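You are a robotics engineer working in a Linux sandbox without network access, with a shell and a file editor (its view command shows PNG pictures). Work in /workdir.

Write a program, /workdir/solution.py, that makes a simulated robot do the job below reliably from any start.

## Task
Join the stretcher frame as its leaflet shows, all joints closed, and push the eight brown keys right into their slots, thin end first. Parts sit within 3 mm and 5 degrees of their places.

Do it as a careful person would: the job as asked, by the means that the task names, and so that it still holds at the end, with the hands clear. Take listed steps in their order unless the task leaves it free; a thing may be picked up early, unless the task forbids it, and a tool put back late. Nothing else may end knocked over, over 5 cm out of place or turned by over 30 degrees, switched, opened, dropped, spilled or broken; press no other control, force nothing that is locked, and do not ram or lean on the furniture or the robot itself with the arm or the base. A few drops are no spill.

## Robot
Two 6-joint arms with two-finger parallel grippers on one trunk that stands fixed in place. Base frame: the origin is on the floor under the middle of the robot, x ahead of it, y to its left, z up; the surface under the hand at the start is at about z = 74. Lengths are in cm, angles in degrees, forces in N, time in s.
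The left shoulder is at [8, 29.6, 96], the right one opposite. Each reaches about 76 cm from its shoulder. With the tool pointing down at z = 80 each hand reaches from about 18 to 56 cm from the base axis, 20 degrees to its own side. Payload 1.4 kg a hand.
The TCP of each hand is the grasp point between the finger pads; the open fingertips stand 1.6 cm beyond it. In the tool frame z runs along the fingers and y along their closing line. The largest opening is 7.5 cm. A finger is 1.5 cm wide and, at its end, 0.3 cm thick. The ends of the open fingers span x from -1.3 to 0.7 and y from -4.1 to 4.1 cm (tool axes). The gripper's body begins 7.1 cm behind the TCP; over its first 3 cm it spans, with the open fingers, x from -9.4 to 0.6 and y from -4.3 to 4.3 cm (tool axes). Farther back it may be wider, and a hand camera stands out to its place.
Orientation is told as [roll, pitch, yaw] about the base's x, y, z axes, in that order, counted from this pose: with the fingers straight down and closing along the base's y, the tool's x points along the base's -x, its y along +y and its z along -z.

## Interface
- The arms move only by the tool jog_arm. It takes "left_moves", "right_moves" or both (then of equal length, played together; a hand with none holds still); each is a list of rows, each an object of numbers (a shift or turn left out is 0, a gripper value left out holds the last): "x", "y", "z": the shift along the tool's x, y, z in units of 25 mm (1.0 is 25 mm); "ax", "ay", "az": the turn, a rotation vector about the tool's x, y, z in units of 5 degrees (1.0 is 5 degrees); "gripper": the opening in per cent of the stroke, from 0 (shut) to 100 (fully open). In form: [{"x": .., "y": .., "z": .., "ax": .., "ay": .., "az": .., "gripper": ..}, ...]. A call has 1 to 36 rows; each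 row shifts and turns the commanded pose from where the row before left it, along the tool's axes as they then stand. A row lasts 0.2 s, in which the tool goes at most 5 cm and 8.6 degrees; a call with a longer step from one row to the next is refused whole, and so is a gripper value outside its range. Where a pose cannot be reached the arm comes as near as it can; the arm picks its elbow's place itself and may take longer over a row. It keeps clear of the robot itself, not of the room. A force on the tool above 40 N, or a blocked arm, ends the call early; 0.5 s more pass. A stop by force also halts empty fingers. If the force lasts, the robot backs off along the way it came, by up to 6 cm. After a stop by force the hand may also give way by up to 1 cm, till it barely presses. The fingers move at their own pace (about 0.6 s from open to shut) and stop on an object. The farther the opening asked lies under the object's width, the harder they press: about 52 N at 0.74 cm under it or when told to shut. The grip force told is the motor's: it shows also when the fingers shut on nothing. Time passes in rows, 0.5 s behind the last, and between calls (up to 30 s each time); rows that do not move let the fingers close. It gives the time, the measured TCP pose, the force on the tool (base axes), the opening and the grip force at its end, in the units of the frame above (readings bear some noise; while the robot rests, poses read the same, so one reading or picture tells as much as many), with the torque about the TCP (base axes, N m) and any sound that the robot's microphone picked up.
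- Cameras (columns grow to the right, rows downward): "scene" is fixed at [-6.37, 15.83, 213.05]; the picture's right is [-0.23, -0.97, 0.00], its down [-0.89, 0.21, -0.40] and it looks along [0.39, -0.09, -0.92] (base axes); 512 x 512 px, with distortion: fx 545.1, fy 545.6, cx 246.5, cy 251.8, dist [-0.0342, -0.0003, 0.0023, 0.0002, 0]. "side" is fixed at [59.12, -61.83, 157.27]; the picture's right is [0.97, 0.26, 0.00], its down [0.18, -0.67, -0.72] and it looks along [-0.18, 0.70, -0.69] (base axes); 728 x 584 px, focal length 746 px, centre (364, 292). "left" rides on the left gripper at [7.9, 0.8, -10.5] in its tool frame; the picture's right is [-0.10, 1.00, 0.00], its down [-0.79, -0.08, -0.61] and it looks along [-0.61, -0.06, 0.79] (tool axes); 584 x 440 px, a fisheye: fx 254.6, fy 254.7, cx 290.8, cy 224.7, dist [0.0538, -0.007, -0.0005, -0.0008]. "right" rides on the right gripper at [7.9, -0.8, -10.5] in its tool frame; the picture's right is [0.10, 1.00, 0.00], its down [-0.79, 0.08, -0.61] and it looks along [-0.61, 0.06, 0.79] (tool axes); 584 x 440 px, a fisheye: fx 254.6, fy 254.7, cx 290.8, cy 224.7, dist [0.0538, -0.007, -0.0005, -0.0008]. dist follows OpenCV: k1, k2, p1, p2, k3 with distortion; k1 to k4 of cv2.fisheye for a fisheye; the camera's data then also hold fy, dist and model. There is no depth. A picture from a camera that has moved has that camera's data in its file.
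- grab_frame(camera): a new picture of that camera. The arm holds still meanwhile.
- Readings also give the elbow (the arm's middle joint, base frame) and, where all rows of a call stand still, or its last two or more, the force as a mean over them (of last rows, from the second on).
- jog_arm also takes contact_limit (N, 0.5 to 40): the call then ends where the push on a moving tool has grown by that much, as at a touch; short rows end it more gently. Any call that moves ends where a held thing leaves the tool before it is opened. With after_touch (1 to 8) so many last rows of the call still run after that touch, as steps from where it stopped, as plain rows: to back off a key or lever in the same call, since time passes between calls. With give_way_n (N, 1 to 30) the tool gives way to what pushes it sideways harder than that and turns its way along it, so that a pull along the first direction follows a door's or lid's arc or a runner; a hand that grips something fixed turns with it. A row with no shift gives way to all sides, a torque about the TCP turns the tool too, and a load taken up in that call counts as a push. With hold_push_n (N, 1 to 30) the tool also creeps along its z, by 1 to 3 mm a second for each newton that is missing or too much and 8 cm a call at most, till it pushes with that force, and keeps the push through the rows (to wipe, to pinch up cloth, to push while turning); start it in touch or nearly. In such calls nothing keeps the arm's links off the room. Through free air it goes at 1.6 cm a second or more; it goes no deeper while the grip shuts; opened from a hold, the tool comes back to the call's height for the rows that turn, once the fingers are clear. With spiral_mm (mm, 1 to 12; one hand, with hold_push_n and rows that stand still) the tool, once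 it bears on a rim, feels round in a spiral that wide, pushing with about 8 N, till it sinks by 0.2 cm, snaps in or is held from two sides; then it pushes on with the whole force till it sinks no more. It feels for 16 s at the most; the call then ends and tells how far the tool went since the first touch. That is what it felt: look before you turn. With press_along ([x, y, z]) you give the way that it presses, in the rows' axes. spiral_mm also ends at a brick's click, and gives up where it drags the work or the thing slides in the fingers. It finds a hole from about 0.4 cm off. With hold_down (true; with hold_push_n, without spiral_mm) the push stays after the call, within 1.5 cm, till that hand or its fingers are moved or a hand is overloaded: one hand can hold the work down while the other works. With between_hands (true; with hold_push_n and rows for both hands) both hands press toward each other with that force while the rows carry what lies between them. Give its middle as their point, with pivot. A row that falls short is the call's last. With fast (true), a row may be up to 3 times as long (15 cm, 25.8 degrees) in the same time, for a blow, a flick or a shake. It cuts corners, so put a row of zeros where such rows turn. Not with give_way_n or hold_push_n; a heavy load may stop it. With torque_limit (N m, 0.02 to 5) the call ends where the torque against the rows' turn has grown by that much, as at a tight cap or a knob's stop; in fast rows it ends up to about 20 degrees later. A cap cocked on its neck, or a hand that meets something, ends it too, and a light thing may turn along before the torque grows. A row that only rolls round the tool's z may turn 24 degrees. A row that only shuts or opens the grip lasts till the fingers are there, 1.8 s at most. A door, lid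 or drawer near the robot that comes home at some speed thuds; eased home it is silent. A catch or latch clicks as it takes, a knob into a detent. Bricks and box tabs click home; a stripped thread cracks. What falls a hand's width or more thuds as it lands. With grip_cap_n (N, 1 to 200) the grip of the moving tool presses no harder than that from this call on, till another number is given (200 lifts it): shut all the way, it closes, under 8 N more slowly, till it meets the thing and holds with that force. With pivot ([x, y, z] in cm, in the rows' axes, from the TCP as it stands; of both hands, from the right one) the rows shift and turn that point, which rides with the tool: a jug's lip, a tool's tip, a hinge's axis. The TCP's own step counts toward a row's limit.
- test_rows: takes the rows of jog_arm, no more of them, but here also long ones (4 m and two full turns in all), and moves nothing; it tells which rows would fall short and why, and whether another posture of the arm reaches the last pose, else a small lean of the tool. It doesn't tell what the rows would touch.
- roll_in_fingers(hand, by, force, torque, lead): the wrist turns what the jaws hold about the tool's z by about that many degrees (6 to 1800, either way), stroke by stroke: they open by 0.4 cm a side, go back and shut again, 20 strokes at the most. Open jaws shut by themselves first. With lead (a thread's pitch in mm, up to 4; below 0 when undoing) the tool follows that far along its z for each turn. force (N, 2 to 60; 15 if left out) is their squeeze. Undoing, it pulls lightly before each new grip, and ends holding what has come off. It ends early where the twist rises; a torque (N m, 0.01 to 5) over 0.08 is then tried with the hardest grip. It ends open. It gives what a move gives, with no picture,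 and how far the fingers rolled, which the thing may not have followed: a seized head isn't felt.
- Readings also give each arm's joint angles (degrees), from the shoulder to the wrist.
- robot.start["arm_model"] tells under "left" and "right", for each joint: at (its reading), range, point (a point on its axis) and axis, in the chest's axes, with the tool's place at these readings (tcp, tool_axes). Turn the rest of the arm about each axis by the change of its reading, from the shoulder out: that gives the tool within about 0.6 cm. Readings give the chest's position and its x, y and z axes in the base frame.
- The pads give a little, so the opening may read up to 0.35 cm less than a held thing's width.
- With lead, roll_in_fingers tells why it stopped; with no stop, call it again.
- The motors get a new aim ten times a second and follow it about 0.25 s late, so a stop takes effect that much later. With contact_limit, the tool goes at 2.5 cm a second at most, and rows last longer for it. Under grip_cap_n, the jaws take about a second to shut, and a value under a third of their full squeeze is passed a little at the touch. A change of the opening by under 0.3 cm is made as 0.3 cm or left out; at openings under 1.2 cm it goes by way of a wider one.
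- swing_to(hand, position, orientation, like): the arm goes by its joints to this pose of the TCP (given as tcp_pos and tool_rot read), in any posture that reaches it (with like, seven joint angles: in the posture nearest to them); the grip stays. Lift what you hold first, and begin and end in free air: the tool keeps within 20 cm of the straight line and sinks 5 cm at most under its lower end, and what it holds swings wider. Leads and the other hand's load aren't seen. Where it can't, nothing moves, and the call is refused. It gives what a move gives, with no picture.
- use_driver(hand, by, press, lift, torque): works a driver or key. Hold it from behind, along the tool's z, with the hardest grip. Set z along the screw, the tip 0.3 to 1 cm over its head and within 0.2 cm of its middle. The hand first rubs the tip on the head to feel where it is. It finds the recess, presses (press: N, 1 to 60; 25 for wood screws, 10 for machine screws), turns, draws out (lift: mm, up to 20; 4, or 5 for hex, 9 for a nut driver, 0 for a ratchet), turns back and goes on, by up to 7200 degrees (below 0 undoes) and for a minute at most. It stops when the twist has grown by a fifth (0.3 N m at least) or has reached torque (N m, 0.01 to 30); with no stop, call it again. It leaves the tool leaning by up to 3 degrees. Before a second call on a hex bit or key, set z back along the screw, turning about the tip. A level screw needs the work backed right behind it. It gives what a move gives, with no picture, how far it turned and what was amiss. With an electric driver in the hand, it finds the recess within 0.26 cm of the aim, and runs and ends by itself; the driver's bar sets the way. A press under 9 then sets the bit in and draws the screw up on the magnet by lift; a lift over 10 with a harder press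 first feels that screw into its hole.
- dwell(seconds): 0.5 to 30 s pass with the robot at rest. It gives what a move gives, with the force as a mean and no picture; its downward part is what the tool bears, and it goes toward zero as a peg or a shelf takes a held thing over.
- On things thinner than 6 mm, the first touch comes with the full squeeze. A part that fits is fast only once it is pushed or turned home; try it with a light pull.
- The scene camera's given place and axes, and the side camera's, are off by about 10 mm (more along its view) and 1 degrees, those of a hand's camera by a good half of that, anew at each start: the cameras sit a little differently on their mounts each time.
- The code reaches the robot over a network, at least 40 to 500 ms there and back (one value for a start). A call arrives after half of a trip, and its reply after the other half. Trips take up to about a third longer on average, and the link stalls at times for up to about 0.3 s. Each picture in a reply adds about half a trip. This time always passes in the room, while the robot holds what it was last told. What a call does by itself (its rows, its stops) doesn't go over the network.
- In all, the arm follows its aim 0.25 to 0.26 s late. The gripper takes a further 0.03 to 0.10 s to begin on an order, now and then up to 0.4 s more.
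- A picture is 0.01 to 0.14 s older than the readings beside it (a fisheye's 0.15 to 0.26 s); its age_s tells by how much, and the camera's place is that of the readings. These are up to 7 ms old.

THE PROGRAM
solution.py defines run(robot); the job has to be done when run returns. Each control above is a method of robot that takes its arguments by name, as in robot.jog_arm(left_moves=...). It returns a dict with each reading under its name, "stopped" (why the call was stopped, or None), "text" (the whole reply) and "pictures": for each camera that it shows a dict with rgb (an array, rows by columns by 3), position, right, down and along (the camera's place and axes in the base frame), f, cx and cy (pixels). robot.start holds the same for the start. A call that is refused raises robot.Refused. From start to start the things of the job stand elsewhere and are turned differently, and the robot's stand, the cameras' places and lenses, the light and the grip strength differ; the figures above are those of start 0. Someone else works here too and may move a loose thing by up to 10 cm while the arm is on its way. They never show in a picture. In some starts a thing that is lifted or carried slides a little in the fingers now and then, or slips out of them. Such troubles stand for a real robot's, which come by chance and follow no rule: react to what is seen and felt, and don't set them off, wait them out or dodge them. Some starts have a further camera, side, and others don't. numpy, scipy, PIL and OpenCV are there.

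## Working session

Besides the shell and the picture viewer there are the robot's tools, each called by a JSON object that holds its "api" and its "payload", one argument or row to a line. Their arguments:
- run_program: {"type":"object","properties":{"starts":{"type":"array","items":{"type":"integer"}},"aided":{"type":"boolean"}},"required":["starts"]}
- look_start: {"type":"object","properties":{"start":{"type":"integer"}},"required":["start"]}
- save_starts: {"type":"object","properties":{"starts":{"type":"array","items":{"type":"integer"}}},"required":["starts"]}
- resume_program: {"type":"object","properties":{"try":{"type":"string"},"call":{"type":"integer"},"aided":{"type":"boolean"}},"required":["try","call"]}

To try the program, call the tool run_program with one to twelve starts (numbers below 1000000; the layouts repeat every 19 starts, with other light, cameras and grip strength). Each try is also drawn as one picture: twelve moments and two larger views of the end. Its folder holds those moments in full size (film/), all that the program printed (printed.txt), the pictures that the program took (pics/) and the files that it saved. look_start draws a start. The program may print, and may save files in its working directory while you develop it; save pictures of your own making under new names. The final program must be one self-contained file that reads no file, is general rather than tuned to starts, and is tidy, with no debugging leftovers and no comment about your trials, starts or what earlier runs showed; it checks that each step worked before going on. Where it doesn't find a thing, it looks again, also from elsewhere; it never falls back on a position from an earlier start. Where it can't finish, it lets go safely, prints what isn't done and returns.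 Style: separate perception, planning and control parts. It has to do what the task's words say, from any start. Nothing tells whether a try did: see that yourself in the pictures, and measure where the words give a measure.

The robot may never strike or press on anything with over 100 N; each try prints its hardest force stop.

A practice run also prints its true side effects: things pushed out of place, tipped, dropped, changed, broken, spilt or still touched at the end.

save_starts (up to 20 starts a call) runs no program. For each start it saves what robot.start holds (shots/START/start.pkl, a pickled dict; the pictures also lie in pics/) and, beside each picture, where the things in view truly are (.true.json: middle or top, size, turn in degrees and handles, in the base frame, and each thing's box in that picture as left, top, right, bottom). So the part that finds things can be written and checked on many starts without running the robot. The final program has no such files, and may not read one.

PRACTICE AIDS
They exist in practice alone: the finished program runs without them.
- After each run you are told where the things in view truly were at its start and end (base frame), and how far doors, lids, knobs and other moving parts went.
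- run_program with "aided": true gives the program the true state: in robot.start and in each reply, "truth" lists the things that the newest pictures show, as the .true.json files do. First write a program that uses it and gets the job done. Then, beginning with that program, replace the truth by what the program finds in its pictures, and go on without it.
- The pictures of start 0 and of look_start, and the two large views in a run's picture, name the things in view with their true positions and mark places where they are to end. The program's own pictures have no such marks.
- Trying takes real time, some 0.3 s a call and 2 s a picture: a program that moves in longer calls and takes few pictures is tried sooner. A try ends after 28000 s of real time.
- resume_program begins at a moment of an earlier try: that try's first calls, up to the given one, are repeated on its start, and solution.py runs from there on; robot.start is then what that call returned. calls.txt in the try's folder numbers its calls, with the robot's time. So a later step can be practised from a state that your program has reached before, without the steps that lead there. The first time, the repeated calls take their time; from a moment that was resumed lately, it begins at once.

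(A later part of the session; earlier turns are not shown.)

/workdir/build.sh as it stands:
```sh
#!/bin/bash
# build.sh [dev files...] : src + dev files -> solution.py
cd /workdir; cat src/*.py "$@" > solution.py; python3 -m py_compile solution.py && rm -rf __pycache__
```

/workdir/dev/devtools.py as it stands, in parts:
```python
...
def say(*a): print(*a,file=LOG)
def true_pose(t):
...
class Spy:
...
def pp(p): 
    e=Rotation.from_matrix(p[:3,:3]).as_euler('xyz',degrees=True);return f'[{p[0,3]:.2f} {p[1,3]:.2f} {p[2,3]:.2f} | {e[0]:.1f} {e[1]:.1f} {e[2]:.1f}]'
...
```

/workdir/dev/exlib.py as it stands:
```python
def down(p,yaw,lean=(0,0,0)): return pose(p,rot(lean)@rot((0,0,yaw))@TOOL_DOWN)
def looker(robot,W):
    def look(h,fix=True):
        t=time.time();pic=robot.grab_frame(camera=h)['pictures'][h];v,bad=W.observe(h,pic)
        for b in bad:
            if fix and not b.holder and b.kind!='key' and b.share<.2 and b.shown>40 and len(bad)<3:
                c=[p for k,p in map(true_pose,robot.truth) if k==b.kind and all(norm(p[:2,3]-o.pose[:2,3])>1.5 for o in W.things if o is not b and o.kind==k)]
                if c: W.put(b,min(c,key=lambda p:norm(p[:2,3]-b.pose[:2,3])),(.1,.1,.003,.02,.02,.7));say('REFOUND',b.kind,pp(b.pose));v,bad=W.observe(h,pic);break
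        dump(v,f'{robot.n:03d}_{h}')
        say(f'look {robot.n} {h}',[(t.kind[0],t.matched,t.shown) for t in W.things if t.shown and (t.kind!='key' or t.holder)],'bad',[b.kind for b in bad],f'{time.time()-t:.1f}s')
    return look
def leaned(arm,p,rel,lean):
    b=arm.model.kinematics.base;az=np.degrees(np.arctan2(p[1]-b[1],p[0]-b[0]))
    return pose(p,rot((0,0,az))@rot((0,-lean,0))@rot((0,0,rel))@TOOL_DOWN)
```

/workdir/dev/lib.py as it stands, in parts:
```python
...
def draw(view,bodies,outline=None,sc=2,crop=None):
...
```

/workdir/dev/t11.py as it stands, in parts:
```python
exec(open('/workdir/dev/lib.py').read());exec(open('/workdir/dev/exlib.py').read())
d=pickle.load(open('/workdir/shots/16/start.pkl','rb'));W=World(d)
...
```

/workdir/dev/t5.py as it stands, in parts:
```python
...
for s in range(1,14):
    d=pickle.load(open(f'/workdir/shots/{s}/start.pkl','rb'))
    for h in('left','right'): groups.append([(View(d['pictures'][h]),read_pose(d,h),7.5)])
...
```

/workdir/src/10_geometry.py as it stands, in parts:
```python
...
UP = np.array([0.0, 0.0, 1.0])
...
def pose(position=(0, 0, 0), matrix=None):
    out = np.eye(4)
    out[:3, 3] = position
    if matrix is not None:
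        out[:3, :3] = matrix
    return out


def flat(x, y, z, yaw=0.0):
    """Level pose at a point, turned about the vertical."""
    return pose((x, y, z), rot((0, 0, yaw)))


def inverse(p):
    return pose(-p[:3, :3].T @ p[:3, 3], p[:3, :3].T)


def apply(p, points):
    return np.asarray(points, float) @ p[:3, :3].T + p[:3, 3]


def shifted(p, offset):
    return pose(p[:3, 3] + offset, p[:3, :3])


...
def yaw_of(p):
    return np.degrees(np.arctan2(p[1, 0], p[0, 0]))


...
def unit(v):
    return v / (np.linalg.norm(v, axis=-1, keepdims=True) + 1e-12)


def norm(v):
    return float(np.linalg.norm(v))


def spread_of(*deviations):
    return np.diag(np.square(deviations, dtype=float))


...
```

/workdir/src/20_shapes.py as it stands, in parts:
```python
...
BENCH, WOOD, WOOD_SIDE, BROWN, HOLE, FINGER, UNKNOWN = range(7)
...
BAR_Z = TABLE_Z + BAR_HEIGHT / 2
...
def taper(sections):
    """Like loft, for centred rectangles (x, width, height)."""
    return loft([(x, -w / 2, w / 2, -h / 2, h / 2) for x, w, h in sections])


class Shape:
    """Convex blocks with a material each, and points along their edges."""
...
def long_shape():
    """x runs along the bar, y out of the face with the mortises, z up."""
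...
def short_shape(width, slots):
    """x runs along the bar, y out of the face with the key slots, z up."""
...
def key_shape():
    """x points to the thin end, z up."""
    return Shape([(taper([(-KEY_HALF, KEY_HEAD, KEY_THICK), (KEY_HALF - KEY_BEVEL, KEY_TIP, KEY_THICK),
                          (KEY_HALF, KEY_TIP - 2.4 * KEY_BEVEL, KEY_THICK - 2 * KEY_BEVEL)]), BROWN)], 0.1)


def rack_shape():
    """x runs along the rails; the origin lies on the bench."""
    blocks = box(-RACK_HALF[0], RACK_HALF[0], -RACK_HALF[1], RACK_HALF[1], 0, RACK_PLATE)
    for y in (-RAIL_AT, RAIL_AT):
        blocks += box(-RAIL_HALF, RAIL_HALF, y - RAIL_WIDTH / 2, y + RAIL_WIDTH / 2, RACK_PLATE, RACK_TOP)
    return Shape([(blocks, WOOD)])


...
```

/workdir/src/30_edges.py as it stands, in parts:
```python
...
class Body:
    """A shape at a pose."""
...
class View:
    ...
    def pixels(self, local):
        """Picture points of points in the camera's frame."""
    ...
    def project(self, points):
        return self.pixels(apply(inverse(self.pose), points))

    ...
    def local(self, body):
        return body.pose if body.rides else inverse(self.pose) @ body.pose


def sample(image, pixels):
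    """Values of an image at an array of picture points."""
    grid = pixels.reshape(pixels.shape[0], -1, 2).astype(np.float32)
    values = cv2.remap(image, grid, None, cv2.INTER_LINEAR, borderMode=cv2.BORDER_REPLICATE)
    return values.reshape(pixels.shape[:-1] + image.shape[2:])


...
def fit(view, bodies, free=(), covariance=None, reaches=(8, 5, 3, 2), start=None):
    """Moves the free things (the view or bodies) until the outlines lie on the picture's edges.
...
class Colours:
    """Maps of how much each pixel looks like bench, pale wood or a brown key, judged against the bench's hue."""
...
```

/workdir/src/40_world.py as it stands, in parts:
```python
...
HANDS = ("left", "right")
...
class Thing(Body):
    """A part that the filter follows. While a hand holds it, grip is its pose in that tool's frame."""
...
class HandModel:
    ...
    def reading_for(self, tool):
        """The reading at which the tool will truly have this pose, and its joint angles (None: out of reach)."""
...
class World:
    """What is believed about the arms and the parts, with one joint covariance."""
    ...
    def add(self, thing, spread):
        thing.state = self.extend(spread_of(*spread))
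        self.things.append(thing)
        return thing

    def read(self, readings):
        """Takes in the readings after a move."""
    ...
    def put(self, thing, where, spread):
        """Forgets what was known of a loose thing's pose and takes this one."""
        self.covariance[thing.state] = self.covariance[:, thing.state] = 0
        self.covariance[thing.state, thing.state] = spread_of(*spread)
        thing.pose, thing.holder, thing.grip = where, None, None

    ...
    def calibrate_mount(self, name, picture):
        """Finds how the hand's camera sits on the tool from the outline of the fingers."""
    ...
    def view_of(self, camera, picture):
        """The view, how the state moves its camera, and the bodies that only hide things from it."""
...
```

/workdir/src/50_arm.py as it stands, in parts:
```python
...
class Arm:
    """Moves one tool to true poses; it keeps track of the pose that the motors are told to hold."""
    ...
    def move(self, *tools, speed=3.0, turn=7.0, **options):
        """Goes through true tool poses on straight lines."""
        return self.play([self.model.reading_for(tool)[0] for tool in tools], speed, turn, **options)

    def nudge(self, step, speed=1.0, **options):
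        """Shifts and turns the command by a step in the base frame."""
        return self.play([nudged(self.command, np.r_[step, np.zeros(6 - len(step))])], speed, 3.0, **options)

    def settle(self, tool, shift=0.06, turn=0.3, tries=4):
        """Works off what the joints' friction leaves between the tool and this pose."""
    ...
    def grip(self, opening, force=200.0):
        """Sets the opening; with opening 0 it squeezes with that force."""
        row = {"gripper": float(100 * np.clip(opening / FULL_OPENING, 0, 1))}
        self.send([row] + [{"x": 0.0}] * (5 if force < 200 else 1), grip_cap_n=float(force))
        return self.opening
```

View /workdir/pics/m.png

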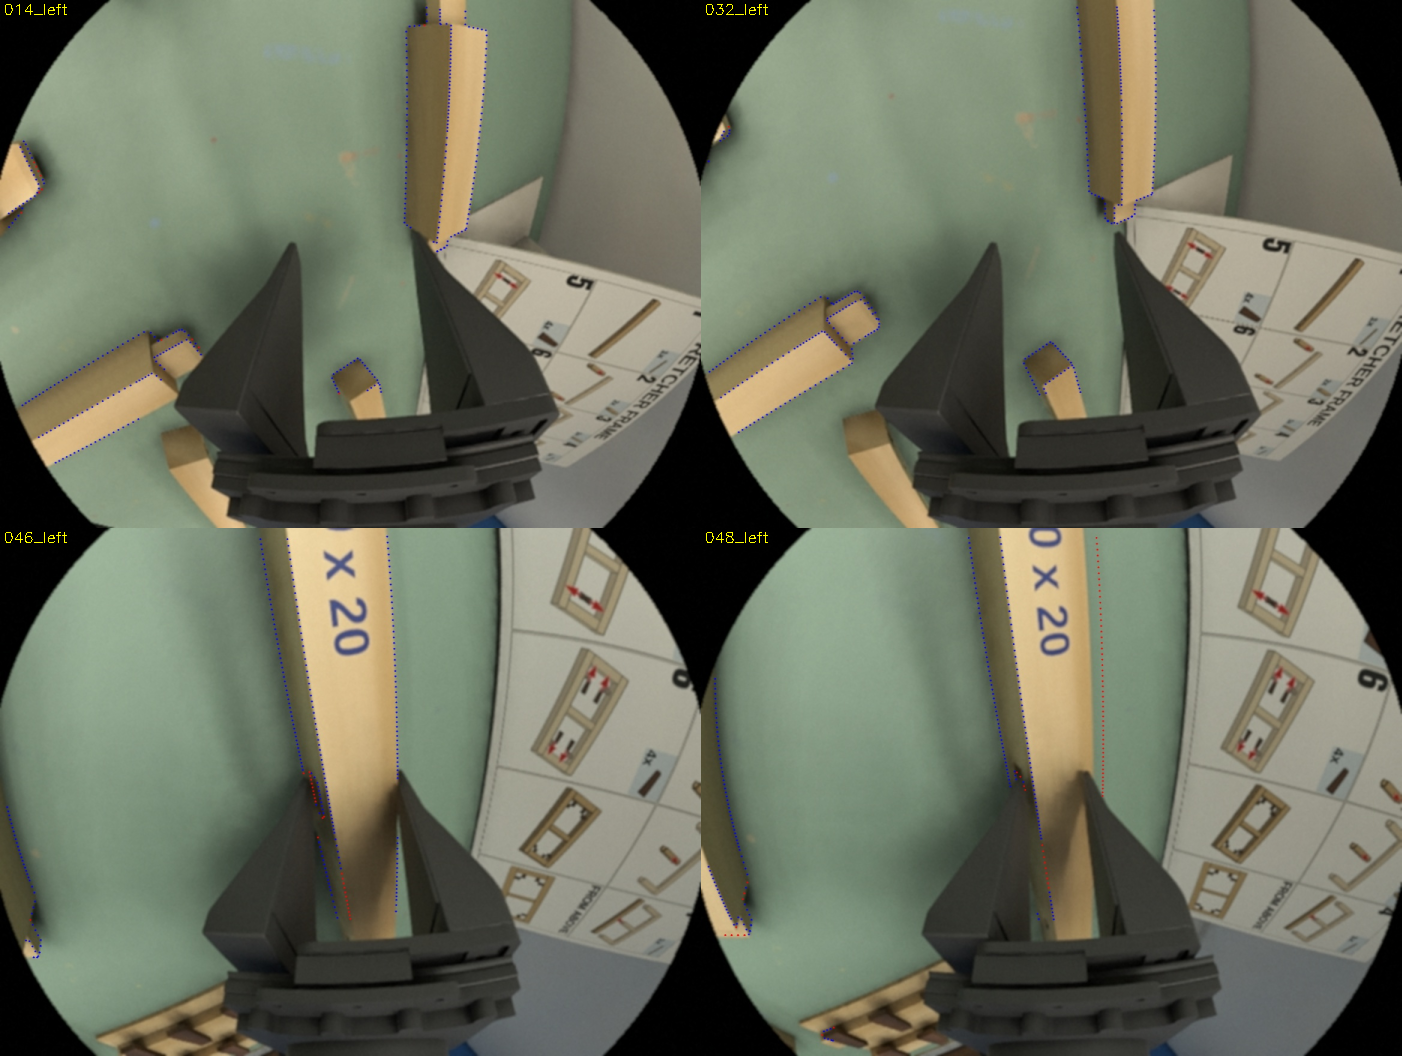

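```bash
cd /workdir
cat > dev/ex14.py <<'EOF'
def run(robot):
    robot=Spy(robot);robot.truth=robot.start['truth'];W=World(robot.start);A={h:Arm(robot,W,h) for h in HANDS};L,R=A['left'],A['right'];look=looker(robot,W)
    SH=dict(long=long_shape(),short=short_shape(3.2,1),brace=short_shape(2.6,0),key=key_shape(),rack=rack_shape())
    for h in HANDS: say(W.calibrate_mount(h,robot.start['pictures'][h]))
    L.move(down((18,52,97),0));R.move(down((18,-52,97),0))
    robot.grab_frame(camera='scene')
    for t in robot.truth:
        k,p=true_pose(t)
        if k: W.add(Thing(k,SH[k],p),(.1,.1,.003,.02,.02,.5))
    far=max((t for t in W.things if t.kind in('long','short')),key=lambda t:t.pose[0,3])
    name={'long':'stamped stretcher bar','short':'short stretcher bar','brace':'cross brace'}[far.kind]
    def tr(): return [(t['centre'],t['yaw'],t['size']) for t in robot.truth if t['name']==name][:1]
    h='left' if far.pose[1,3]>0 else 'right';a=A[h];b=a.model.kinematics.base;K=a.model.kinematics
    p=far.pose[:3,3];out=unit((p-b)*(1,1,0))
    for r,z,rel,ln in((28,16,0,0),(20,12,60,15),(14,10,-60,30),(8,8,0,40)): a.move(leaned(a,p-out*r+UP*z,rel,ln));look(h)
    a.grip(5);a.move(leaned(a,p-out*5+UP*4.5,-90,45));look(h);a.grip(0)
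    def hook(s,half,top,lean,rel):
        side=np.sign((far.pose[:3,3]-b)@far.pose[:3,1]);E=apply(far.pose,(s,side*half,top))
        T=leaned(a,E,rel,lean);low=-np.sign(T[2,1])
        return shifted(T,-T[:3,:3]@(0.1,low*.45,1.6-1.0)),-side*far.pose[:3,1]
    for rnd in range(3):
        sg=np.sign((b-far.pose[:3,3])@far.pose[:3,0]);best=None
        for s,half,top in ([(sg*s,1.6,1.7) for s in (0,6,12)] if far.kind=='long' else [(0,1.6,1.7),(sg*5.5,1.6,1.7),(sg*8.3,1.1,.5)]):
            for lean in range(30,70,2):
                T,pull=hook(s,half,top,lean,-90)
                j=a.model.reading_for(shifted(T,-pull*.3))[1]
                if j is not None and j[2]>=40:
                    c=lean+abs(s)*.3
                    if best is None or c<best[0]: best=(c,s,half,top,lean)
                    break
        say('BEST',best)
        if best is None: break
        T,pull=hook(*best[1:],-90)
        a.move(shifted(T,UP*3.5+pull*3));look(h);T,pull=hook(*best[1:],-90);a.move(shifted(T,UP*1.2),speed=1);a.settle(shifted(T,UP*1.2),.15,1,2);look(h);say(pp(far.pose),tr(),a.model.joints)
        a.nudge(-UP*1.2,speed=.5);a.nudge(-UP*1.3+pull*.5,speed=.4)
        robot.grab_frame(camera=h);say(tr())
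        for i in range(3):
            a.nudge(pull*1.5,speed=.6);robot.grab_frame(camera=h);say(tr())
        a.nudge(UP*4);robot.grab_frame(camera=h);say(tr())
        W.put(far,[true_pose(t)[1] for t in robot.truth if t['name']==name and t['centre'][0]>55][0],(.1,.1,.003,.02,.02,.7))
EOF
./build.sh dev/devtools.py dev/exlib.py dev/ex14.py
```

```text
(no output)
```

{"api": "run_program", "payload": {
  "starts": [1,16],
  "aided": true
}}

```text
start 1: the program ran to its end; ended at 81 s after 66 calls; force stops 0; side effects: none; picture: runs/018_start1/film.png
truly, at the start (base frame, cm): stamped stretcher bar middle [67.3, 9.3, 75.7], turned 89.0 degrees; long stretcher bar middle [45.0, 16.0, 75.7], turned 68.0 degrees; short stretcher bar middle [73.8, 50.9, 75.7], turned -7.0 degrees; short stretcher bar middle [49.1, 55.6, 75.7], turned 87.0 degrees; cross brace middle [50.2, 43.2, 75.7], turned 89.0 degrees; canvas key middle [39.6, -10.9, 75.9], turned 180.0 degrees; canvas key middle [39.6, -18.9, 75.9], turned 180.0 degrees; canvas key middle [44.8, -10.9, 75.9], turned 180.0 degrees; canvas key middle [44.8, -18.9, 75.9], turned 180.0 degrees; canvas key middle [50.0, -10.9, 75.9], turned 180.0 degrees; canvas key middle [50.0, -18.9, 75.9], turned 180.0 degrees; canvas key middle [55.2, -10.9, 75.9], turned 180.0 degrees; canvas key middle [55.2, -18.9, 75.9], turned 180.0 degrees; paint box middle [53.8, -42.0, 75.3], turned -90.0 degrees; yellow small tube middle [54.4, -48.5, 75.4], turned 90.0 degrees; green small tube middle [54.4, -35.4, 75.4], turned -90.0 degrees
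truly, at the end (base frame, cm): stamped stretcher bar middle [67.3, 9.3, 75.7], turned 89.0 degrees; long stretcher bar middle [45.0, 16.0, 75.7], turned 68.0 degrees; short stretcher bar middle [69.2, 52.1, 75.7], turned -56.0 degrees; short stretcher bar middle [49.1, 55.6, 75.7], turned 87.0 degrees; cross brace middle [50.2, 43.2, 75.7], turned 89.0 degrees; canvas key middle [39.6, -10.9, 75.9], turned 180.0 degrees; canvas key middle [39.6, -18.9, 75.9], turned 180.0 degrees; canvas key middle [44.8, -10.9, 75.9], turned 180.0 degrees; canvas key middle [44.8, -18.9, 75.9], turned 180.0 degrees; canvas key middle [50.0, -10.9, 75.9], turned 180.0 degrees; canvas key middle [50.0, -18.9, 75.9], turned 180.0 degrees; canvas key middle [55.2, -10.9, 75.9], turned 180.0 degrees; canvas key middle [55.2, -18.9, 75.9], turned 180.0 degrees; sky painting middle [64.0, 69.0, 81.3], turned -90.0 degrees; canvas holder middle [64.0, 69.0, 75.5], turned -90.0 degrees; dipper cup middle [47.0, 61.5, 75.7], turned 90.0 degrees

start 16: the program ran to its end; ended at 98 s after 64 calls; force stops 0; side effects: none; picture: runs/018_start16/film.png
truly, at the start (base frame, cm): stamped stretcher bar middle [70.5, -4.1, 75.7], turned -92.0 degrees; long stretcher bar middle [43.0, -5.2, 75.7], turned -93.0 degrees; short stretcher bar middle [56.1, 21.3, 75.7], turned -161.0 degrees; short stretcher bar middle [54.5, -11.9, 75.7], turned -24.0 degrees; cross brace middle [71.7, 24.3, 75.7], turned -109.0 degrees; canvas key middle [43.4, -30.9, 75.9], turned 178.0 degrees; canvas key middle [43.2, -38.9, 75.9], turned 178.0 degrees; canvas key middle [48.6, -31.0, 75.9], turned 178.0 degrees; canvas key middle [48.4, -39.0, 75.9], turned 178.0 degrees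; canvas key middle [53.8, -31.2, 75.9], turned 178.0 degrees; canvas key middle [53.6, -39.2, 75.9], turned 178.0 degrees; canvas key middle [59.0, -31.4, 75.9], turned 178.0 degrees; canvas key middle [58.8, -39.4, 75.9], turned 178.0 degrees; key rest middle [51.1, -35.5, 74.8], turned -92.0 degrees; green small tube middle [54.4, -55.4, 75.4], turned -90.0 degrees; black small tube middle [59.6, -55.4, 75.4], turned -90.0 degrees
truly, at the end (base frame, cm): stamped stretcher bar middle [61.1, -2.2, 75.7], turned -116.0 degrees; long stretcher bar middle [43.0, -5.2, 75.7], turned -93.0 degrees; short stretcher bar middle [56.1, 21.3, 75.7], turned -161.0 degrees; short stretcher bar middle [53.0, -11.3, 75.7], turned -26.0 degrees; cross brace middle [71.7, 24.3, 75.7], turned -109.0 degrees; canvas key middle [43.4, -30.9, 75.9], turned 178.0 degrees; canvas key middle [43.2, -38.9, 75.9], turned 178.0 degrees; canvas key middle [48.6, -31.0, 75.9], turned 178.0 degrees; canvas key middle [48.4, -39.0, 75.9], turned 178.0 degrees; canvas key middle [53.8, -31.2, 75.9], turned 178.0 degrees; canvas key middle [53.6, -39.2, 75.9], turned 178.0 degrees; canvas key middle [59.0, -31.4, 75.9], turned 178.0 degrees; canvas key middle [58.8, -39.4, 75.9], turned 178.0 degrees; key rest middle [51.1, -35.5, 74.8], turned -92.0 degrees; stretcher leaflet middle [89.3, -12.2, 87.3], turned -89.0 degrees; head rail middle [39.0, 53.5, 74.6], turned -90.0 degrees
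```

```bash
cd /workdir && for s in 1 16; do tail -n +14 runs/018_start$s/log.txt | grep -v '^look' | sed 's/ w=.*//' | cut -c1-150 | head -64; echo; done
```

```text
   #13 l n=16 t=27.0 p=[68.89, 49.6, 81.54] r=[48.7, 1.7, -72.6] F=[1.3, 0.2, 0.0]
   #15 l n=2 t=28.8 p=[69.03, 49.56, 81.77] r=[48.9, 1.8, -72.6] F=[-2.0, -0.9, 0.0]
BEST (np.float64(44.49), np.float64(8.3), 1.1, 0.5, 42)
   #16 l n=5 t=30.4 p=[70.83, 42.69, 81.99] r=[45.9, 2.0, -79.6] F=[-3.7, -1.0, 0.3]
   #18 l n=7 t=32.7 p=[74.0, 42.27, 79.69] r=[46.0, 2.1, -80.1] F=[-4.6, -1.2, 0.0]
   #19 l n=1 t=33.6 p=[73.53, 42.36, 78.86] r=[44.9, 1.8, -79.8] F=[4.9, 0.6, -1.0]
   #20 l n=2 t=34.6 p=[73.77, 42.49, 79.39] r=[45.5, 1.7, -79.8] F=[4.7, 1.2, -1.6]
[73.80 50.93 75.70 | 0.0 0.0 -97.2] [([73.8, 50.9, 75.7], -7.0, [3.2, 18.0, 3.4])] [ -5.71  75.67  42.84  16.12  94.37 -88.07]
   #22 l n=5 t=36.5 p=[73.75, 42.42, 78.51] r=[46.3, 1.6, -79.9] F=[3.5, 0.5, -0.7]
   #23 l n=7 t=38.5 p=[73.88, 42.58, 78.06] r=[47.9, 1.7, -79.9] F=[1.5, -2.0, 3.1]
[([73.8, 50.9, 75.7], -7.0, [3.2, 18.0, 3.4])]
   #25 l n=5 t=40.3 p=[72.71, 42.78, 78.15] r=[48.8, 1.9, -80.1] F=[3.0, -0.7, 1.5]
[([73.2, 51.0, 75.7], -11.0, [3.2, 18.0, 3.4])]
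   #27 l n=5 t=42.1 p=[71.29, 42.96, 78.21] r=[48.8, 1.9, -80.1] F=[4.0, -0.3, 1.5]
[([72.5, 51.2, 75.7], -16.0, [3.2, 18.0, 3.4])]
   #29 l n=5 t=43.9 p=[69.79, 43.12, 78.19] r=[49.1, 1.9, -80.2] F=[3.4, -0.1, 1.2]
[([71.7, 51.2, 75.7], -21.0, [3.2, 18.0, 3.4])]
   #31 l n=7 t=46.1 p=[68.87, 42.99, 80.94] r=[46.0, 1.7, -80.0] F=[0.7, -0.1, -0.8]
[([71.4, 51.1, 75.7], -24.0, [3.2, 18.0, 3.4])]
BEST (np.float64(32.49), np.float64(8.3), 1.1, 0.5, 30)
   #33 l n=4 t=47.8 p=[66.8, 44.25, 81.83] r=[34.1, 1.8, -78.9] F=[-4.0, -0.6, -0.1]
   #35 l n=7 t=50.1 p=[69.74, 43.23, 79.32] r=[34.0, 1.7, -79.2] F=[-4.1, -0.2, 1.4]
   #36 l n=1 t=50.9 p=[69.33, 43.15, 78.93] r=[33.2, 1.6, -79.1] F=[5.0, 0.5, -1.7]
   #37 l n=1 t=51.8 p=[69.27, 43.0, 79.01] r=[33.3, 1.5, -79.0] F=[-1.3, 0.5, -0.8]
[71.46 51.18 75.70 | 0.0 0.0 -114.5] [([71.4, 51.2, 75.7], -25.0, [3.2, 18.0, 3.4])] [ -6.77  71.07  45.47  30.29  93.56 -87.3 ]
   #39 l n=5 t=53.7 p=[69.4, 43.0, 78.2] r=[33.5, 1.5, -78.9] F=[-4.8, -0.5, 0.8]
   #40 l n=7 t=55.7 p=[69.59, 43.31, 77.59] r=[35.6, 1.5, -78.9] F=[2.4, -0.6, 3.3]
[([71.4, 51.2, 75.7], -25.0, [3.2, 18.0, 3.4])]
   #42 l n=5 t=57.5 p=[67.86, 43.85, 77.06] r=[34.6, 1.8, -78.8] F=[3.2, 0.7, 0.2]
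[([70.9, 51.5, 75.7], -36.0, [3.2, 18.0, 3.4])]
   #44 l n=5 t=59.4 p=[66.43, 44.53, 77.0] r=[34.4, 1.7, -78.7] F=[3.1, -0.7, 1.1]
[([70.5, 51.6, 75.7], -44.0, [3.2, 18.0, 3.4])]
   #46 l n=5 t=61.2 p=[64.78, 45.15, 76.69] r=[33.7, 1.8, -78.6] F=[2.4, 0.7, -0.2]
[([70.2, 51.6, 75.7], -53.0, [3.2, 18.0, 3.4])]
   #48 l n=7 t=63.4 p=[64.78, 45.14, 80.72] r=[33.9, 1.8, -78.5] F=[1.3, 0.0, -1.1]
[([70.2, 51.6, 75.7], -53.0, [3.2, 18.0, 3.4])]
BEST (np.float64(31.65), np.float64(5.5), 1.6, 1.7, 30)
   #50 l n=4 t=65.0 p=[65.65, 49.55, 83.08] r=[34.1, 1.9, -75.0] F=[-2.3, -1.3, 0.7]
   #52 l n=7 t=67.3 p=[67.44, 47.36, 80.55] r=[34.0, 1.8, -75.3] F=[-3.1, -0.6, 0.5]
   #53 l n=1 t=68.2 p=[67.03, 47.08, 80.28] r=[33.5, 1.6, -74.9] F=[-2.8, 0.4, -0.5]
   #54 l n=1 t=69.0 p=[66.97, 46.95, 80.24] r=[33.4, 1.8, -75.0] F=[3.9, 0.2, -1.3]
[70.22 51.59 75.70 | 0.0 0.0 -143.0] [([70.2, 51.6, 75.7], -53.0, [3.2, 18.0, 3.4])] [-10.49  65.27  54.31  27.17  93.97 -87.23]
   #56 l n=5 t=70.9 p=[67.23, 47.08, 79.93] r=[34.3, 1.8, -74.8] F=[-1.6, 0.4, 2.1]
   #57 l n=7 t=72.9 p=[67.9, 47.71, 79.72] r=[37.6, 2.7, -74.6] F=[-1.1, -1.8, 10.3]
[([70.3, 51.6, 75.7], -53.0, [3.2, 18.0, 3.4])]
   #59 l n=5 t=74.7 p=[67.81, 48.39, 79.86] r=[38.8, 1.6, -76.0] F=[2.1, -2.7, 6.4]
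[([70.3, 51.7, 75.7], -53.0, [3.2, 18.0, 3.4])]
   #61 l n=5 t=76.5 p=[67.2, 49.57, 79.84] r=[39.3, 1.6, -76.3] F=[1.7, -2.0, 6.1]
[([70.3, 51.7, 75.7], -53.0, [3.2, 18.0, 3.4])]
   #63 l n=5 t=78.4 p=[66.18, 50.88, 79.89] r=[39.4, 1.9, -76.1] F=[4.0, -2.1, 5.3]
[([70.0, 52.1, 75.7], -55.0, [3.2, 18.0, 3.4])]
   #65 l n=7 t=80.6 p=[63.99, 50.81, 81.64] r=[33.5, 1.7, -75.3] F=[0.6, 0.2, -1.9]
[([69.2, 52.1, 75.7], -56.0, [3.2, 18.0, 3.4])]

   #13 r n=16 t=33.3 p=[66.22, -5.96, 79.72] r=[43.4, -0.7, -66.1] F=[0.0, 0.3, 0.6]
   #15 r n=2 t=35.5 p=[66.24, -5.89, 79.67] r=[43.4, -0.8, -66.3] F=[-2.1, -0.3, 0.4]
BEST (np.float64(47.6), np.float64(-12.0), 1.6, 1.7, 44)
   #16 r n=7 t=37.8 p=[68.94, -16.11, 80.57] r=[42.8, -0.7, -76.5] F=[-0.7, -0.4, 0.2]
   #18 r n=7 t=40.6 p=[72.12, -16.28, 78.94] r=[42.9, -0.8, -76.9] F=[-3.4, -0.4, 0.4]
   #19 r n=1 t=41.6 p=[72.04, -16.39, 78.32] r=[42.3, -0.7, -77.0] F=[-2.7, -0.3, 0.2]
   #20 r n=1 t=42.7 p=[72.13, -16.39, 78.53] r=[42.1, -0.8, -76.7] F=[-4.0, -0.5, 1.4]
[70.53 -4.07 75.70 | -0.0 -0.0 88.1] [([70.5, -4.1, 75.7], -92.0, [40.0, 3.2, 3.4])] [ 7.02 74.36 44.81 18.85 86.39 84.8 ]
   #22 r n=5 t=45.1 p=[72.05, -16.36, 77.51] r=[41.9, -0.8, -76.7] F=[-0.7, -0.8, 0.2]
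   #23 r n=7 t=47.3 p=[72.32, -16.18, 77.1] r=[44.6, -0.7, -76.7] F=[1.4, 0.1, 3.7]
[([70.5, -4.1, 75.7], -92.0, [40.0, 3.2, 3.4])]
   #25 r n=5 t=49.6 p=[71.18, -16.17, 77.24] r=[45.6, -0.4, -77.0] F=[4.6, 0.9, 1.5]
[([69.9, -4.1, 75.7], -93.0, [40.0, 3.2, 3.4])]
   #27 r n=5 t=51.9 p=[69.72, -16.17, 77.27] r=[45.6, -0.4, -77.0] F=[3.9, -0.1, 1.3]
[([69.1, -4.1, 75.7], -96.0, [40.0, 3.2, 3.4])]
   #29 r n=5 t=54.2 p=[68.3, -16.11, 77.3] r=[45.9, -0.5, -77.1] F=[3.8, 0.1, 3.0]
[([68.2, -4.1, 75.7], -98.0, [40.0, 3.2, 3.4])]
   #31 r n=7 t=57.0 p=[67.0, -16.24, 79.7] r=[41.8, -0.5, -76.7] F=[-1.1, -0.5, -1.0]
[([67.7, -4.1, 75.7], -99.0, [40.0, 3.2, 3.4])]
BEST (np.float64(35.6), np.float64(-12.0), 1.6, 1.7, 32)
   #33 r n=4 t=59.1 p=[64.74, -15.73, 80.89] r=[30.7, -0.1, -75.8] F=[-1.5, -0.3, 0.7]
   #35 r n=7 t=61.9 p=[67.75, -16.15, 78.96] r=[30.7, -0.3, -76.0] F=[-2.7, 0.1, 0.8]
   #36 r n=1 t=63.0 p=[67.71, -16.27, 78.68] r=[30.4, -0.5, -75.8] F=[-2.5, -0.1, 0.5]
[67.80 -4.04 75.70 | -0.0 -0.0 80.6] [([67.7, -4.1, 75.7], -99.0, [40.0, 3.2, 3.4])] [ 7.84 69.97 46.64 33.11 87.22 84.25]
   #38 r n=5 t=65.4 p=[67.74, -16.42, 77.62] r=[30.4, -0.5, -75.8] F=[0.8, 0.1, 0.5]
   #39 r n=7 t=67.6 p=[68.17, -16.12, 76.91] r=[32.8, -0.6, -75.8] F=[1.4, -1.3, 3.5]
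[([67.7, -4.1, 75.7], -99.0, [40.0, 3.2, 3.4])]
   #41 r n=5 t=69.9 p=[67.07, -15.98, 77.0] r=[33.8, -0.3, -76.2] F=[2.8, -1.1, 3.0]
[([67.1, -4.0, 75.7], -101.0, [40.0, 3.2, 3.4])]
   #43 r n=5 t=72.2 p=[65.67, -15.71, 77.08] r=[33.9, -0.5, -76.4] F=[2.2, -2.0, 5.4]
[([66.3, -3.8, 75.7], -103.0, [40.0, 3.2, 3.4])]
   #45 r n=5 t=74.5 p=[64.28, -15.42, 77.16] r=[34.2, -0.5, -76.4] F=[3.9, 0.2, 1.8]
[([65.5, -3.6, 75.7], -106.0, [40.0, 3.2, 3.4])]
   #47 r n=7 t=77.2 p=[62.67, -15.6, 79.78] r=[30.1, -0.4, -75.8] F=[0.0, -0.1, -0.5]
[([64.7, -3.6, 75.7], -108.0, [40.0, 3.2, 3.4])]
BEST (np.float64(31.8), np.float64(-6.0), 1.6, 1.7, 30)
   #49 r n=5 t=79.5 p=[61.82, -8.87, 81.3] r=[28.8, -0.5, -69.3] F=[-2.6, -0.8, -0.2]
   #51 r n=7 t=82.4 p=[64.9, -9.76, 79.02] r=[28.7, -0.8, -69.6] F=[-3.8, -0.1, 1.2]
   #52 r n=1 t=83.4 p=[64.83, -9.93, 78.64] r=[28.3, 0.0, -69.4] F=[-1.5, -1.0, 0.2]
[64.73 -3.53 75.70 | -0.0 -0.0 72.4] [([64.7, -3.6, 75.7], -108.0, [40.0, 3.2, 3.4])] [13.96 68.65 48.44 34.77 86.86 84.14]
   #54 r n=5 t=85.9 p=[64.86, -9.97, 77.76] r=[28.5, -0.1, -69.4] F=[-0.7, -0.5, 1.6]
   #55 r n=7 t=88.2 p=[65.26, -9.79, 76.9] r=[30.8, -0.1, -69.7] F=[2.2, -0.7, 3.4]
[([64.7, -3.6, 75.7], -108.0, [40.0, 3.2, 3.4])]
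   #57 r n=5 t=90.5 p=[64.29, -9.4, 76.9] r=[31.5, -0.2, -70.0] F=[4.5, -0.7, 2.7]
[([64.0, -3.2, 75.7], -110.0, [40.0, 3.2, 3.4])]
   #59 r n=5 t=92.8 p=[62.81, -8.87, 76.92] r=[31.6, -0.2, -70.1] F=[4.3, -0.3, 2.4]
[([62.9, -2.7, 75.7], -113.0, [40.0, 3.2, 3.4])]
   #61 r n=5 t=95.1 p=[61.52, -8.42, 76.9] r=[31.9, -0.1, -70.2] F=[3.9, -0.5, 3.3]
[([61.9, -2.3, 75.7], -115.0, [40.0, 3.2, 3.4])]
   #63 r n=7 t=97.8 p=[59.92, -8.67, 79.58] r=[28.0, 0.0, -69.6] F=[0.2, 0.4, 0.3]
[([61.1, -2.2, 75.7], -116.0, [40.0, 3.2, 3.4])]
```

```bash
cd /workdir
cat > src/35_search.py <<'EOF'
# ======================================================================================
# Perception: finding parts anywhere in a picture
# ======================================================================================


def silhouette(view, bodies):
    """The pixels that these bodies cover."""
    mask = np.zeros(view.usable.shape, np.uint8)
    for body in bodies:
        place = view.local(body)
        for corners in body.shape.corners:
            steps = np.linspace(0, 1, 9)[:, None, None]
            points = apply(place, corners[:4] + steps * (corners[4:] - corners[:4]))
            for piece in zip(points, points[1:]):
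                piece = np.vstack(piece)
                piece = piece[piece[:, 2] > 0.5]
                if len(piece) > 2:
                    cv2.fillConvexPoly(mask, cv2.convexHull(np.rint(view.pixels(piece)).astype(np.int32)), 1)
    return mask


def overhead(view, image, xs, ys, z):
    """An image as it lies on a level grid; rows follow x and columns y."""
    points = np.stack(np.broadcast_arrays(xs[:, None], ys[None], z), -1)
    return sample(image.astype(np.float32), view.project(points))


def disc(radius):
    size = 2 * int(round(radius)) + 1
    return cv2.getStructuringElement(cv2.MORPH_ELLIPSE, (size, size))


@functools.cache
def stencil(shape, yaw, step):
    """Weights that are positive on a shape's footprint and negative on a ring around it."""
    corners = apply(flat(0, 0, 0, yaw), shape.corners)[..., 1::-1] / step
    half = int(np.abs(corners).max()) + 5
    inside = np.zeros((2 * half + 1,) * 2, np.uint8)
    for block in corners:
        cv2.fillConvexPoly(inside, cv2.convexHull(np.rint(16 * (block + half)).astype(np.int32)), 1, shift=4)
    ring, core = cv2.dilate(inside, disc(3)) - inside, cv2.erode(inside, disc(1))
    return (core / core.sum() - ring / ring.sum()).astype(np.float32)


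def search(view, shape, height, others, centre, radius, count):
    """Level poses of a shape at this height that the picture bears out, as fitted bodies, the best first.

    Only the square of this radius about the centre is searched; others are the bodies that are accounted for.
    """
    colours, is_key = view.colours, shape.material[0] == BROWN
    length = np.ptp(shape.corners[..., 0])
    step = 0.16 if is_key else 0.33
    xs, ys = (np.arange(c - radius - length / 2, c + radius + length / 2, step) for c in centre[:2])
    image = colours.key if is_key else cv2.morphologyEx(colours.wood, cv2.MORPH_CLOSE, disc(4 if view.fisheye else 1))
    covers = [b for b in others if not is_key or b.shape.material[0] != WOOD]
    hidden = np.maximum(silhouette(view, covers), ~view.usable)
    levels = height + 0.8 * shape.corners[0, :2, 2]
    column = np.min([overhead(view, np.maximum(image, hidden), xs, ys, z) for z in levels], 0)
    unknown = np.min([overhead(view, hidden, xs, ys, z) for z in levels], 0)
    evidence = column * (2 - unknown) - 1
    yaws = np.arange(0, 180, 2 if length > 30 else 6)
    scores = np.array([cv2.filter2D(evidence, -1, stencil(shape, yaw, step)) for yaw in yaws])
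    best, found = scores.max(0), []
    scenery = [Body(b.shape, b.pose, b.rides, traced=False) for b in others]
    for _ in range(count + 2):
        i, j = np.unravel_index(best.argmax(), best.shape)
        score, yaw = best[i, j], yaws[scores[:, i, j].argmax()]
        if score < 0.6:
            break
        near = apply(inverse(flat(xs[i], ys[j], 0, yaw)), np.stack(np.broadcast_arrays(xs[:, None], ys, 0.0), -1))
        best[(np.abs(near[..., 0]) < 0.7 * length) & (np.abs(near[..., 1]) < 0.9 * np.ptp(shape.corners[..., 1]))] = 0
        ends = (0, 180) if is_key else (0,)
        body = max((snapped(view, shape, flat(xs[i], ys[j], height, yaw + end), scenery) for end in ends),
                   key=lambda b: b.merit)
        body.score = score
        found.append(body)
    found = [b for b in found if b.share > 0.6 and b.matched >= 8]
    return sorted(found, key=lambda b: -b.score * b.share)[:count]


def snapped(view, shape, where, scenery, spread=(0.6, 0.6, 0.002, 0.02, 0.02, 4.0)):
    """A body of this shape, moved from a rough pose onto the picture's edges."""
    body = Body(shape, where)
    _, outline = fit(view, [body] + scenery, [body], spread_of(*spread), (12, 8, 5, 3, 2) if view.fisheye else (4, 3, 2, 2))
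    body.merit = float(np.mean(outline.good / (1 + (outline.error / 0.4) ** 2))) if body.shown else 0.0
    return body


EOF
cat > dev/t12.py <<'EOF'
exec(open('/workdir/dev/lib.py').read())
SH=dict(long=long_shape(),short=short_shape(3.2,1),brace=short_shape(2.6,0),key=key_shape(),rack=rack_shape())
PL=dict(long=Shape([(taper([(-20,3.2,3.4),(20,3.2,3.4)]),WOOD)]),short=short_shape(3.2,0))
ims=[]
for s in map(int,sys.argv[1:]):
    d=pickle.load(open(f'/workdir/shots/{s}/start.pkl','rb'));W=World(d)
    T=[true_pose(t) for t in json.load(open(f'/workdir/shots/{s}/pics/000_scene.true.json'))['things']];T=[t for t in T if t[0]]
    t0=time.time();view,_,covers=W.view_of('scene',d['pictures']['scene']);view.colours=Colours(view)
    C=(50,5);out=[]
    def rep(k,bs):
        for b in bs:
            c=[p for kk,p in T if kk==k or {k,kk}=={'short','brace'}];p=min(c,key=lambda p:norm(p[:2,3]-b.pose[:2,3])) if c else np.eye(4)
            e=norm(p[:2,3]-b.pose[:2,3])
            if k!='key': out.append(f'{k[0]} {b.score:.2f}/{b.share:.2f}/{b.merit:.2f} e{e:.1f}')
    r=search(view,SH['rack'],74,covers,C,50,1);rep('rack',r)
    ks=search(view,SH['key'],75.87,covers+r,r[0].pose[:3,3],11,8) if r else []
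    l=search(view,PL['long'],BAR_Z,covers+r,C,50,3);rep('long',l)
    sh=search(view,PL['short'],BAR_Z,covers+r+l[:2],C,55,4);rep('short',sh)
    print(s,f'{time.time()-t0:.1f}s',' | '.join(out),'keys',len(ks),[int(yaw_of(k.pose)) for k in ks])
    bs=r+ks+l+sh
    im=draw(view,bs+covers,sc=2);ims.append(im)
    cv2.imwrite(f'/workdir/pics/det_{s}.jpg',im)
EOF
python3 dev/t12.py $(seq 0 18)
```

```text
0 1.3s r 1.78/0.67/0.44 e44.8 | l 1.32/0.72/0.61 e3.4 | l 0.85/0.94/0.83 e3.8 | l 0.77/0.68/0.59 e16.2 | s 1.60/0.95/0.79 e3.8 | s 1.55/0.86/0.65 e3.3 keys 8 [-85, -85, -86, -85, -85, -85, -85, -85]
1 1.3s r 1.52/0.68/0.40 e51.1 | l 1.57/0.85/0.68 e2.4 | s 1.60/0.96/0.63 e3.2 | s 1.51/0.95/0.74 e2.7 | s 1.85/0.73/0.52 e2.8 keys 7 [-94, -85, -85, -94, -94, -94, -94]
2 1.3s r 1.28/0.97/0.89 e1.5 | l 1.74/0.89/0.75 e1.9 | l 0.75/0.93/0.88 e2.3 | s 1.83/0.68/0.41 e2.0 | s 1.05/0.85/0.77 e2.1 keys 6 [-90, -87, -86, -91, -91, -94]
3 1.3s r 1.89/0.61/0.46 e42.0 | l 1.57/0.70/0.55 e4.4 | l 0.83/0.89/0.69 e5.2 | s 1.82/0.70/0.40 e5.1 keys 8 [-94, -93, -93, -93, -93, -93, -94, -93]
4 1.3s r 1.44/0.83/0.66 e1.6 | l 1.16/1.00/0.72 e1.5 | l 1.01/1.00/0.91 e1.6 | l 0.82/0.62/0.56 e25.8 | s 1.82/0.96/0.86 e1.7 | s 1.56/0.92/0.76 e1.6 keys 6 [-85, -85, -84, -84, -85, -84]
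5 1.3s r 1.88/0.95/0.67 e54.3 | l 1.66/0.99/0.82 e2.7 | l 1.56/0.82/0.61 e2.7 | s 1.36/0.92/0.73 e3.1 keys 8 [-65, -65, -65, -65, -65, -65, -65, -65]
6 1.3s r 1.74/0.85/0.57 e46.6 | l 1.80/0.95/0.77 e2.5 | l 0.89/0.94/0.61 e2.1 | s 1.78/0.96/0.77 e2.3 keys 8 [-70, -69, -70, -69, -70, -70, -70, -70]
7 1.3s r 1.01/0.83/0.51 e0.1 | l 1.43/0.97/0.81 e0.8 | l 1.80/0.71/0.55 e0.4 | s 1.81/0.93/0.70 e0.9 | s 1.80/0.89/0.73 e0.5 keys 6 [-87, -93, -84, -84, 5, 175]
8 1.4s r 1.67/0.84/0.63 e58.6 | l 1.72/0.96/0.87 e1.0 | l 1.66/0.95/0.82 e1.3 | s 1.81/0.96/0.65 e1.3 | s 1.52/0.72/0.52 e1.4 keys 8 [-92, -92, -92, -91, -86, -92, -91, -92]
9 1.2s r 1.11/0.80/0.66 e2.2 | l 0.77/0.73/0.69 e2.5 | l 0.83/0.62/0.57 e14.5 | s 1.81/0.82/0.66 e2.6 | s 1.27/0.91/0.77 e2.4 keys 4 [-83, -84, -84, -84]
10 1.3s r 1.56/0.78/0.58 e3.0 | l 1.67/0.91/0.69 e3.2 | s 1.87/0.84/0.60 e3.7 | s 1.11/0.88/0.65 e3.8 keys 5 [-94, -93, -85, -94, -85]
11 1.3s r 1.18/0.68/0.42 e1.6 | l 1.58/0.95/0.84 e1.9 | l 0.73/0.74/0.52 e1.4 | l 0.69/0.71/0.62 e18.8 | s 1.64/0.86/0.58 e3.0 | s 1.45/0.85/0.73 e3.1 keys 7 [-90, -86, -92, -90, -85, -85, -85]
12 1.3s r 1.30/0.79/0.51 e51.6 | l 1.00/0.84/0.70 e5.1 | l 0.95/0.70/0.68 e1.9 | s 1.72/0.96/0.82 e2.1 | s 1.31/0.80/0.51 e3.6 keys 4 [1, -95, -84, -94]
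13 1.2s r 1.79/0.60/0.34 e59.2 | l 1.79/0.95/0.67 e0.7 | l 1.89/0.63/0.51 e1.3 | s 1.86/0.93/0.61 e0.9 | s 1.17/0.98/0.78 e0.6 keys 8 [-94, -94, -94, -94, -94, -94, -94, -94]
14 1.2s r 1.71/0.74/0.57 e1.2 | l 1.31/0.92/0.85 e1.5 | l 1.75/0.66/0.62 e1.2 | s 1.78/0.90/0.81 e1.6 | s 1.75/0.92/0.62 e1.3 | s 0.77/0.65/0.62 e15.8 keys 8 [-83, -83, -83, -83, -83, -83, -83, -83]
15 1.1s r 1.55/0.81/0.63 e2.3 | l 1.61/1.00/0.89 e2.1 | l 1.67/0.94/0.72 e2.1 | s 1.75/0.98/0.91 e2.2 | s 1.76/0.75/0.67 e2.1 | s 1.83/0.64/0.58 e1.9 keys 7 [-86, -85, -86, -86, -86, -86, 83]
16 1.2s r 1.48/0.85/0.67 e1.9 | l 1.68/1.00/0.91 e2.0 | l 1.00/0.71/0.68 e1.8 | s 1.83/0.96/0.79 e2.0 | s 1.78/0.94/0.85 e1.9 keys 8 [-93, -93, -93, -93, -93, -87, 178, 1]
17 1.2s r 1.53/0.87/0.44 e53.4 | l 1.65/0.97/0.74 e1.0 | l 1.63/0.69/0.63 e1.1 | s 1.77/0.93/0.75 e0.8 | s 1.80/0.77/0.68 e0.7 keys 8 [-82, -83, -83, -83, -83, -83, -82, -83]
18 1.2s r 1.52/0.83/0.64 e0.3 | l 1.79/0.88/0.68 e0.6 | s 1.80/0.96/0.67 e0.4 | s 1.87/0.75/0.60 e0.6 | s 1.78/0.60/0.37 e0.3 | s 1.05/0.71/0.62 e15.8 keys 8 [-94, -93, -93, 1, -93, -94, 179, -94]
```

```bash
cd /workdir && python3 - <<'EOF'
import cv2,numpy as np,json
ims=[]
for s in (3,13,14,18):
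    im=cv2.imread(f'pics/det_{s}.jpg')
    th=[t for t in json.load(open(f'shots/{s}/pics/000_scene.true.json'))['things'] if any(w in t['name'] for w in('bar','brace','key'))]
    k=[k for k in th[0] if 'box' in k][0];b=np.array([t[k] for t in th])*2
    x0,y0,x1,y1=max(int(b[:,0].min())-20,0),max(int(b[:,1].min())-20,0),int(b[:,2].max())+20,int(b[:,3].max())+20
    ims.append(im[y0:y1,x0:x1])
H=max(i.shape[0] for i in ims);W=max(i.shape[1] for i in ims)
ims=[cv2.copyMakeBorder(i,0,H-i.shape[0],0,W-i.shape[1],0) for i in ims]
cv2.imwrite('pics/m.png',np.vstack([np.hstack(ims[:2]),np.hstack(ims[2:])]))
EOF
```

```text
Traceback (most recent call last):
  File "<stdin>", line 6, in <module>
KeyError: 'box'
```

View /workdir/pics/m.png

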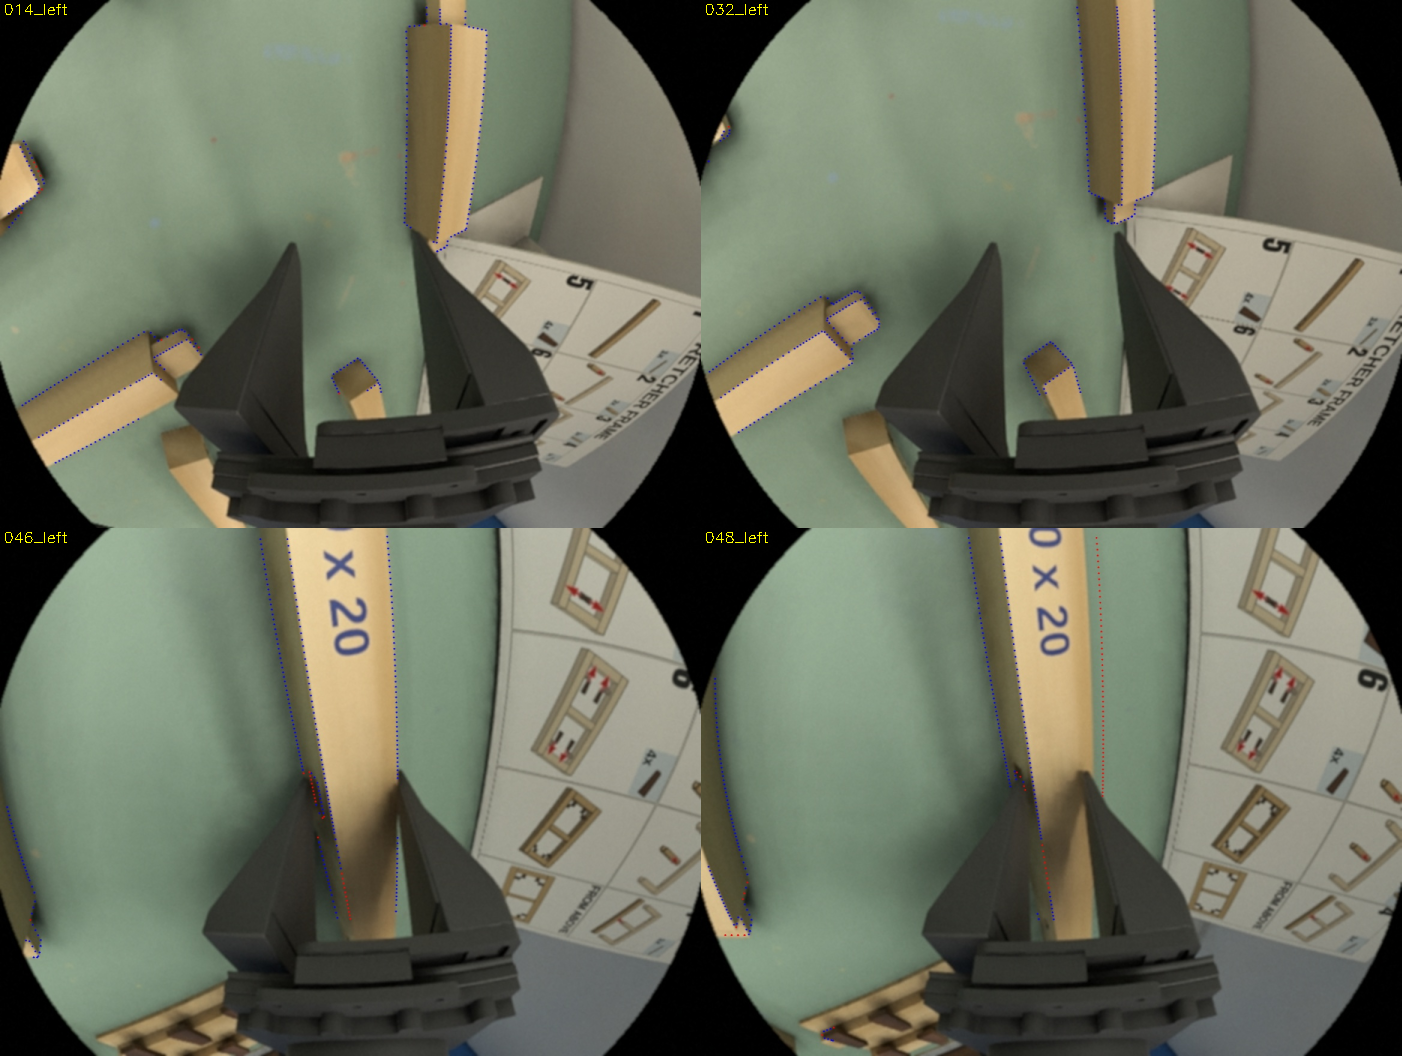

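```bash
cd /workdir && python3 - <<'EOF'
import cv2,numpy as np,json
ims=[]
for s in (3,13,14,18):
    im=cv2.imread(f'pics/det_{s}.jpg')
    th=[t for t in json.load(open(f'shots/{s}/pics/000_scene.true.json'))['things'] if any(w in t['name'] for w in('bar','brace','key'))]
    b=np.array([t['box'] for t in th if 'box' in t])*2
    x0,y0,x1,y1=max(int(b[:,0].min())-20,0),max(int(b[:,1].min())-20,0),int(b[:,2].max())+20,int(b[:,3].max())+20
    ims.append(im[y0:y1,x0:x1])
H=max(i.shape[0] for i in ims);W=max(i.shape[1] for i in ims)
ims=[cv2.copyMakeBorder(i,0,H-i.shape[0],0,W-i.shape[1],0) for i in ims]
cv2.imwrite('pics/m.png',np.vstack([np.hstack(ims[:2]),np.hstack(ims[2:])]))
EOF
```

```text
(no output)
```

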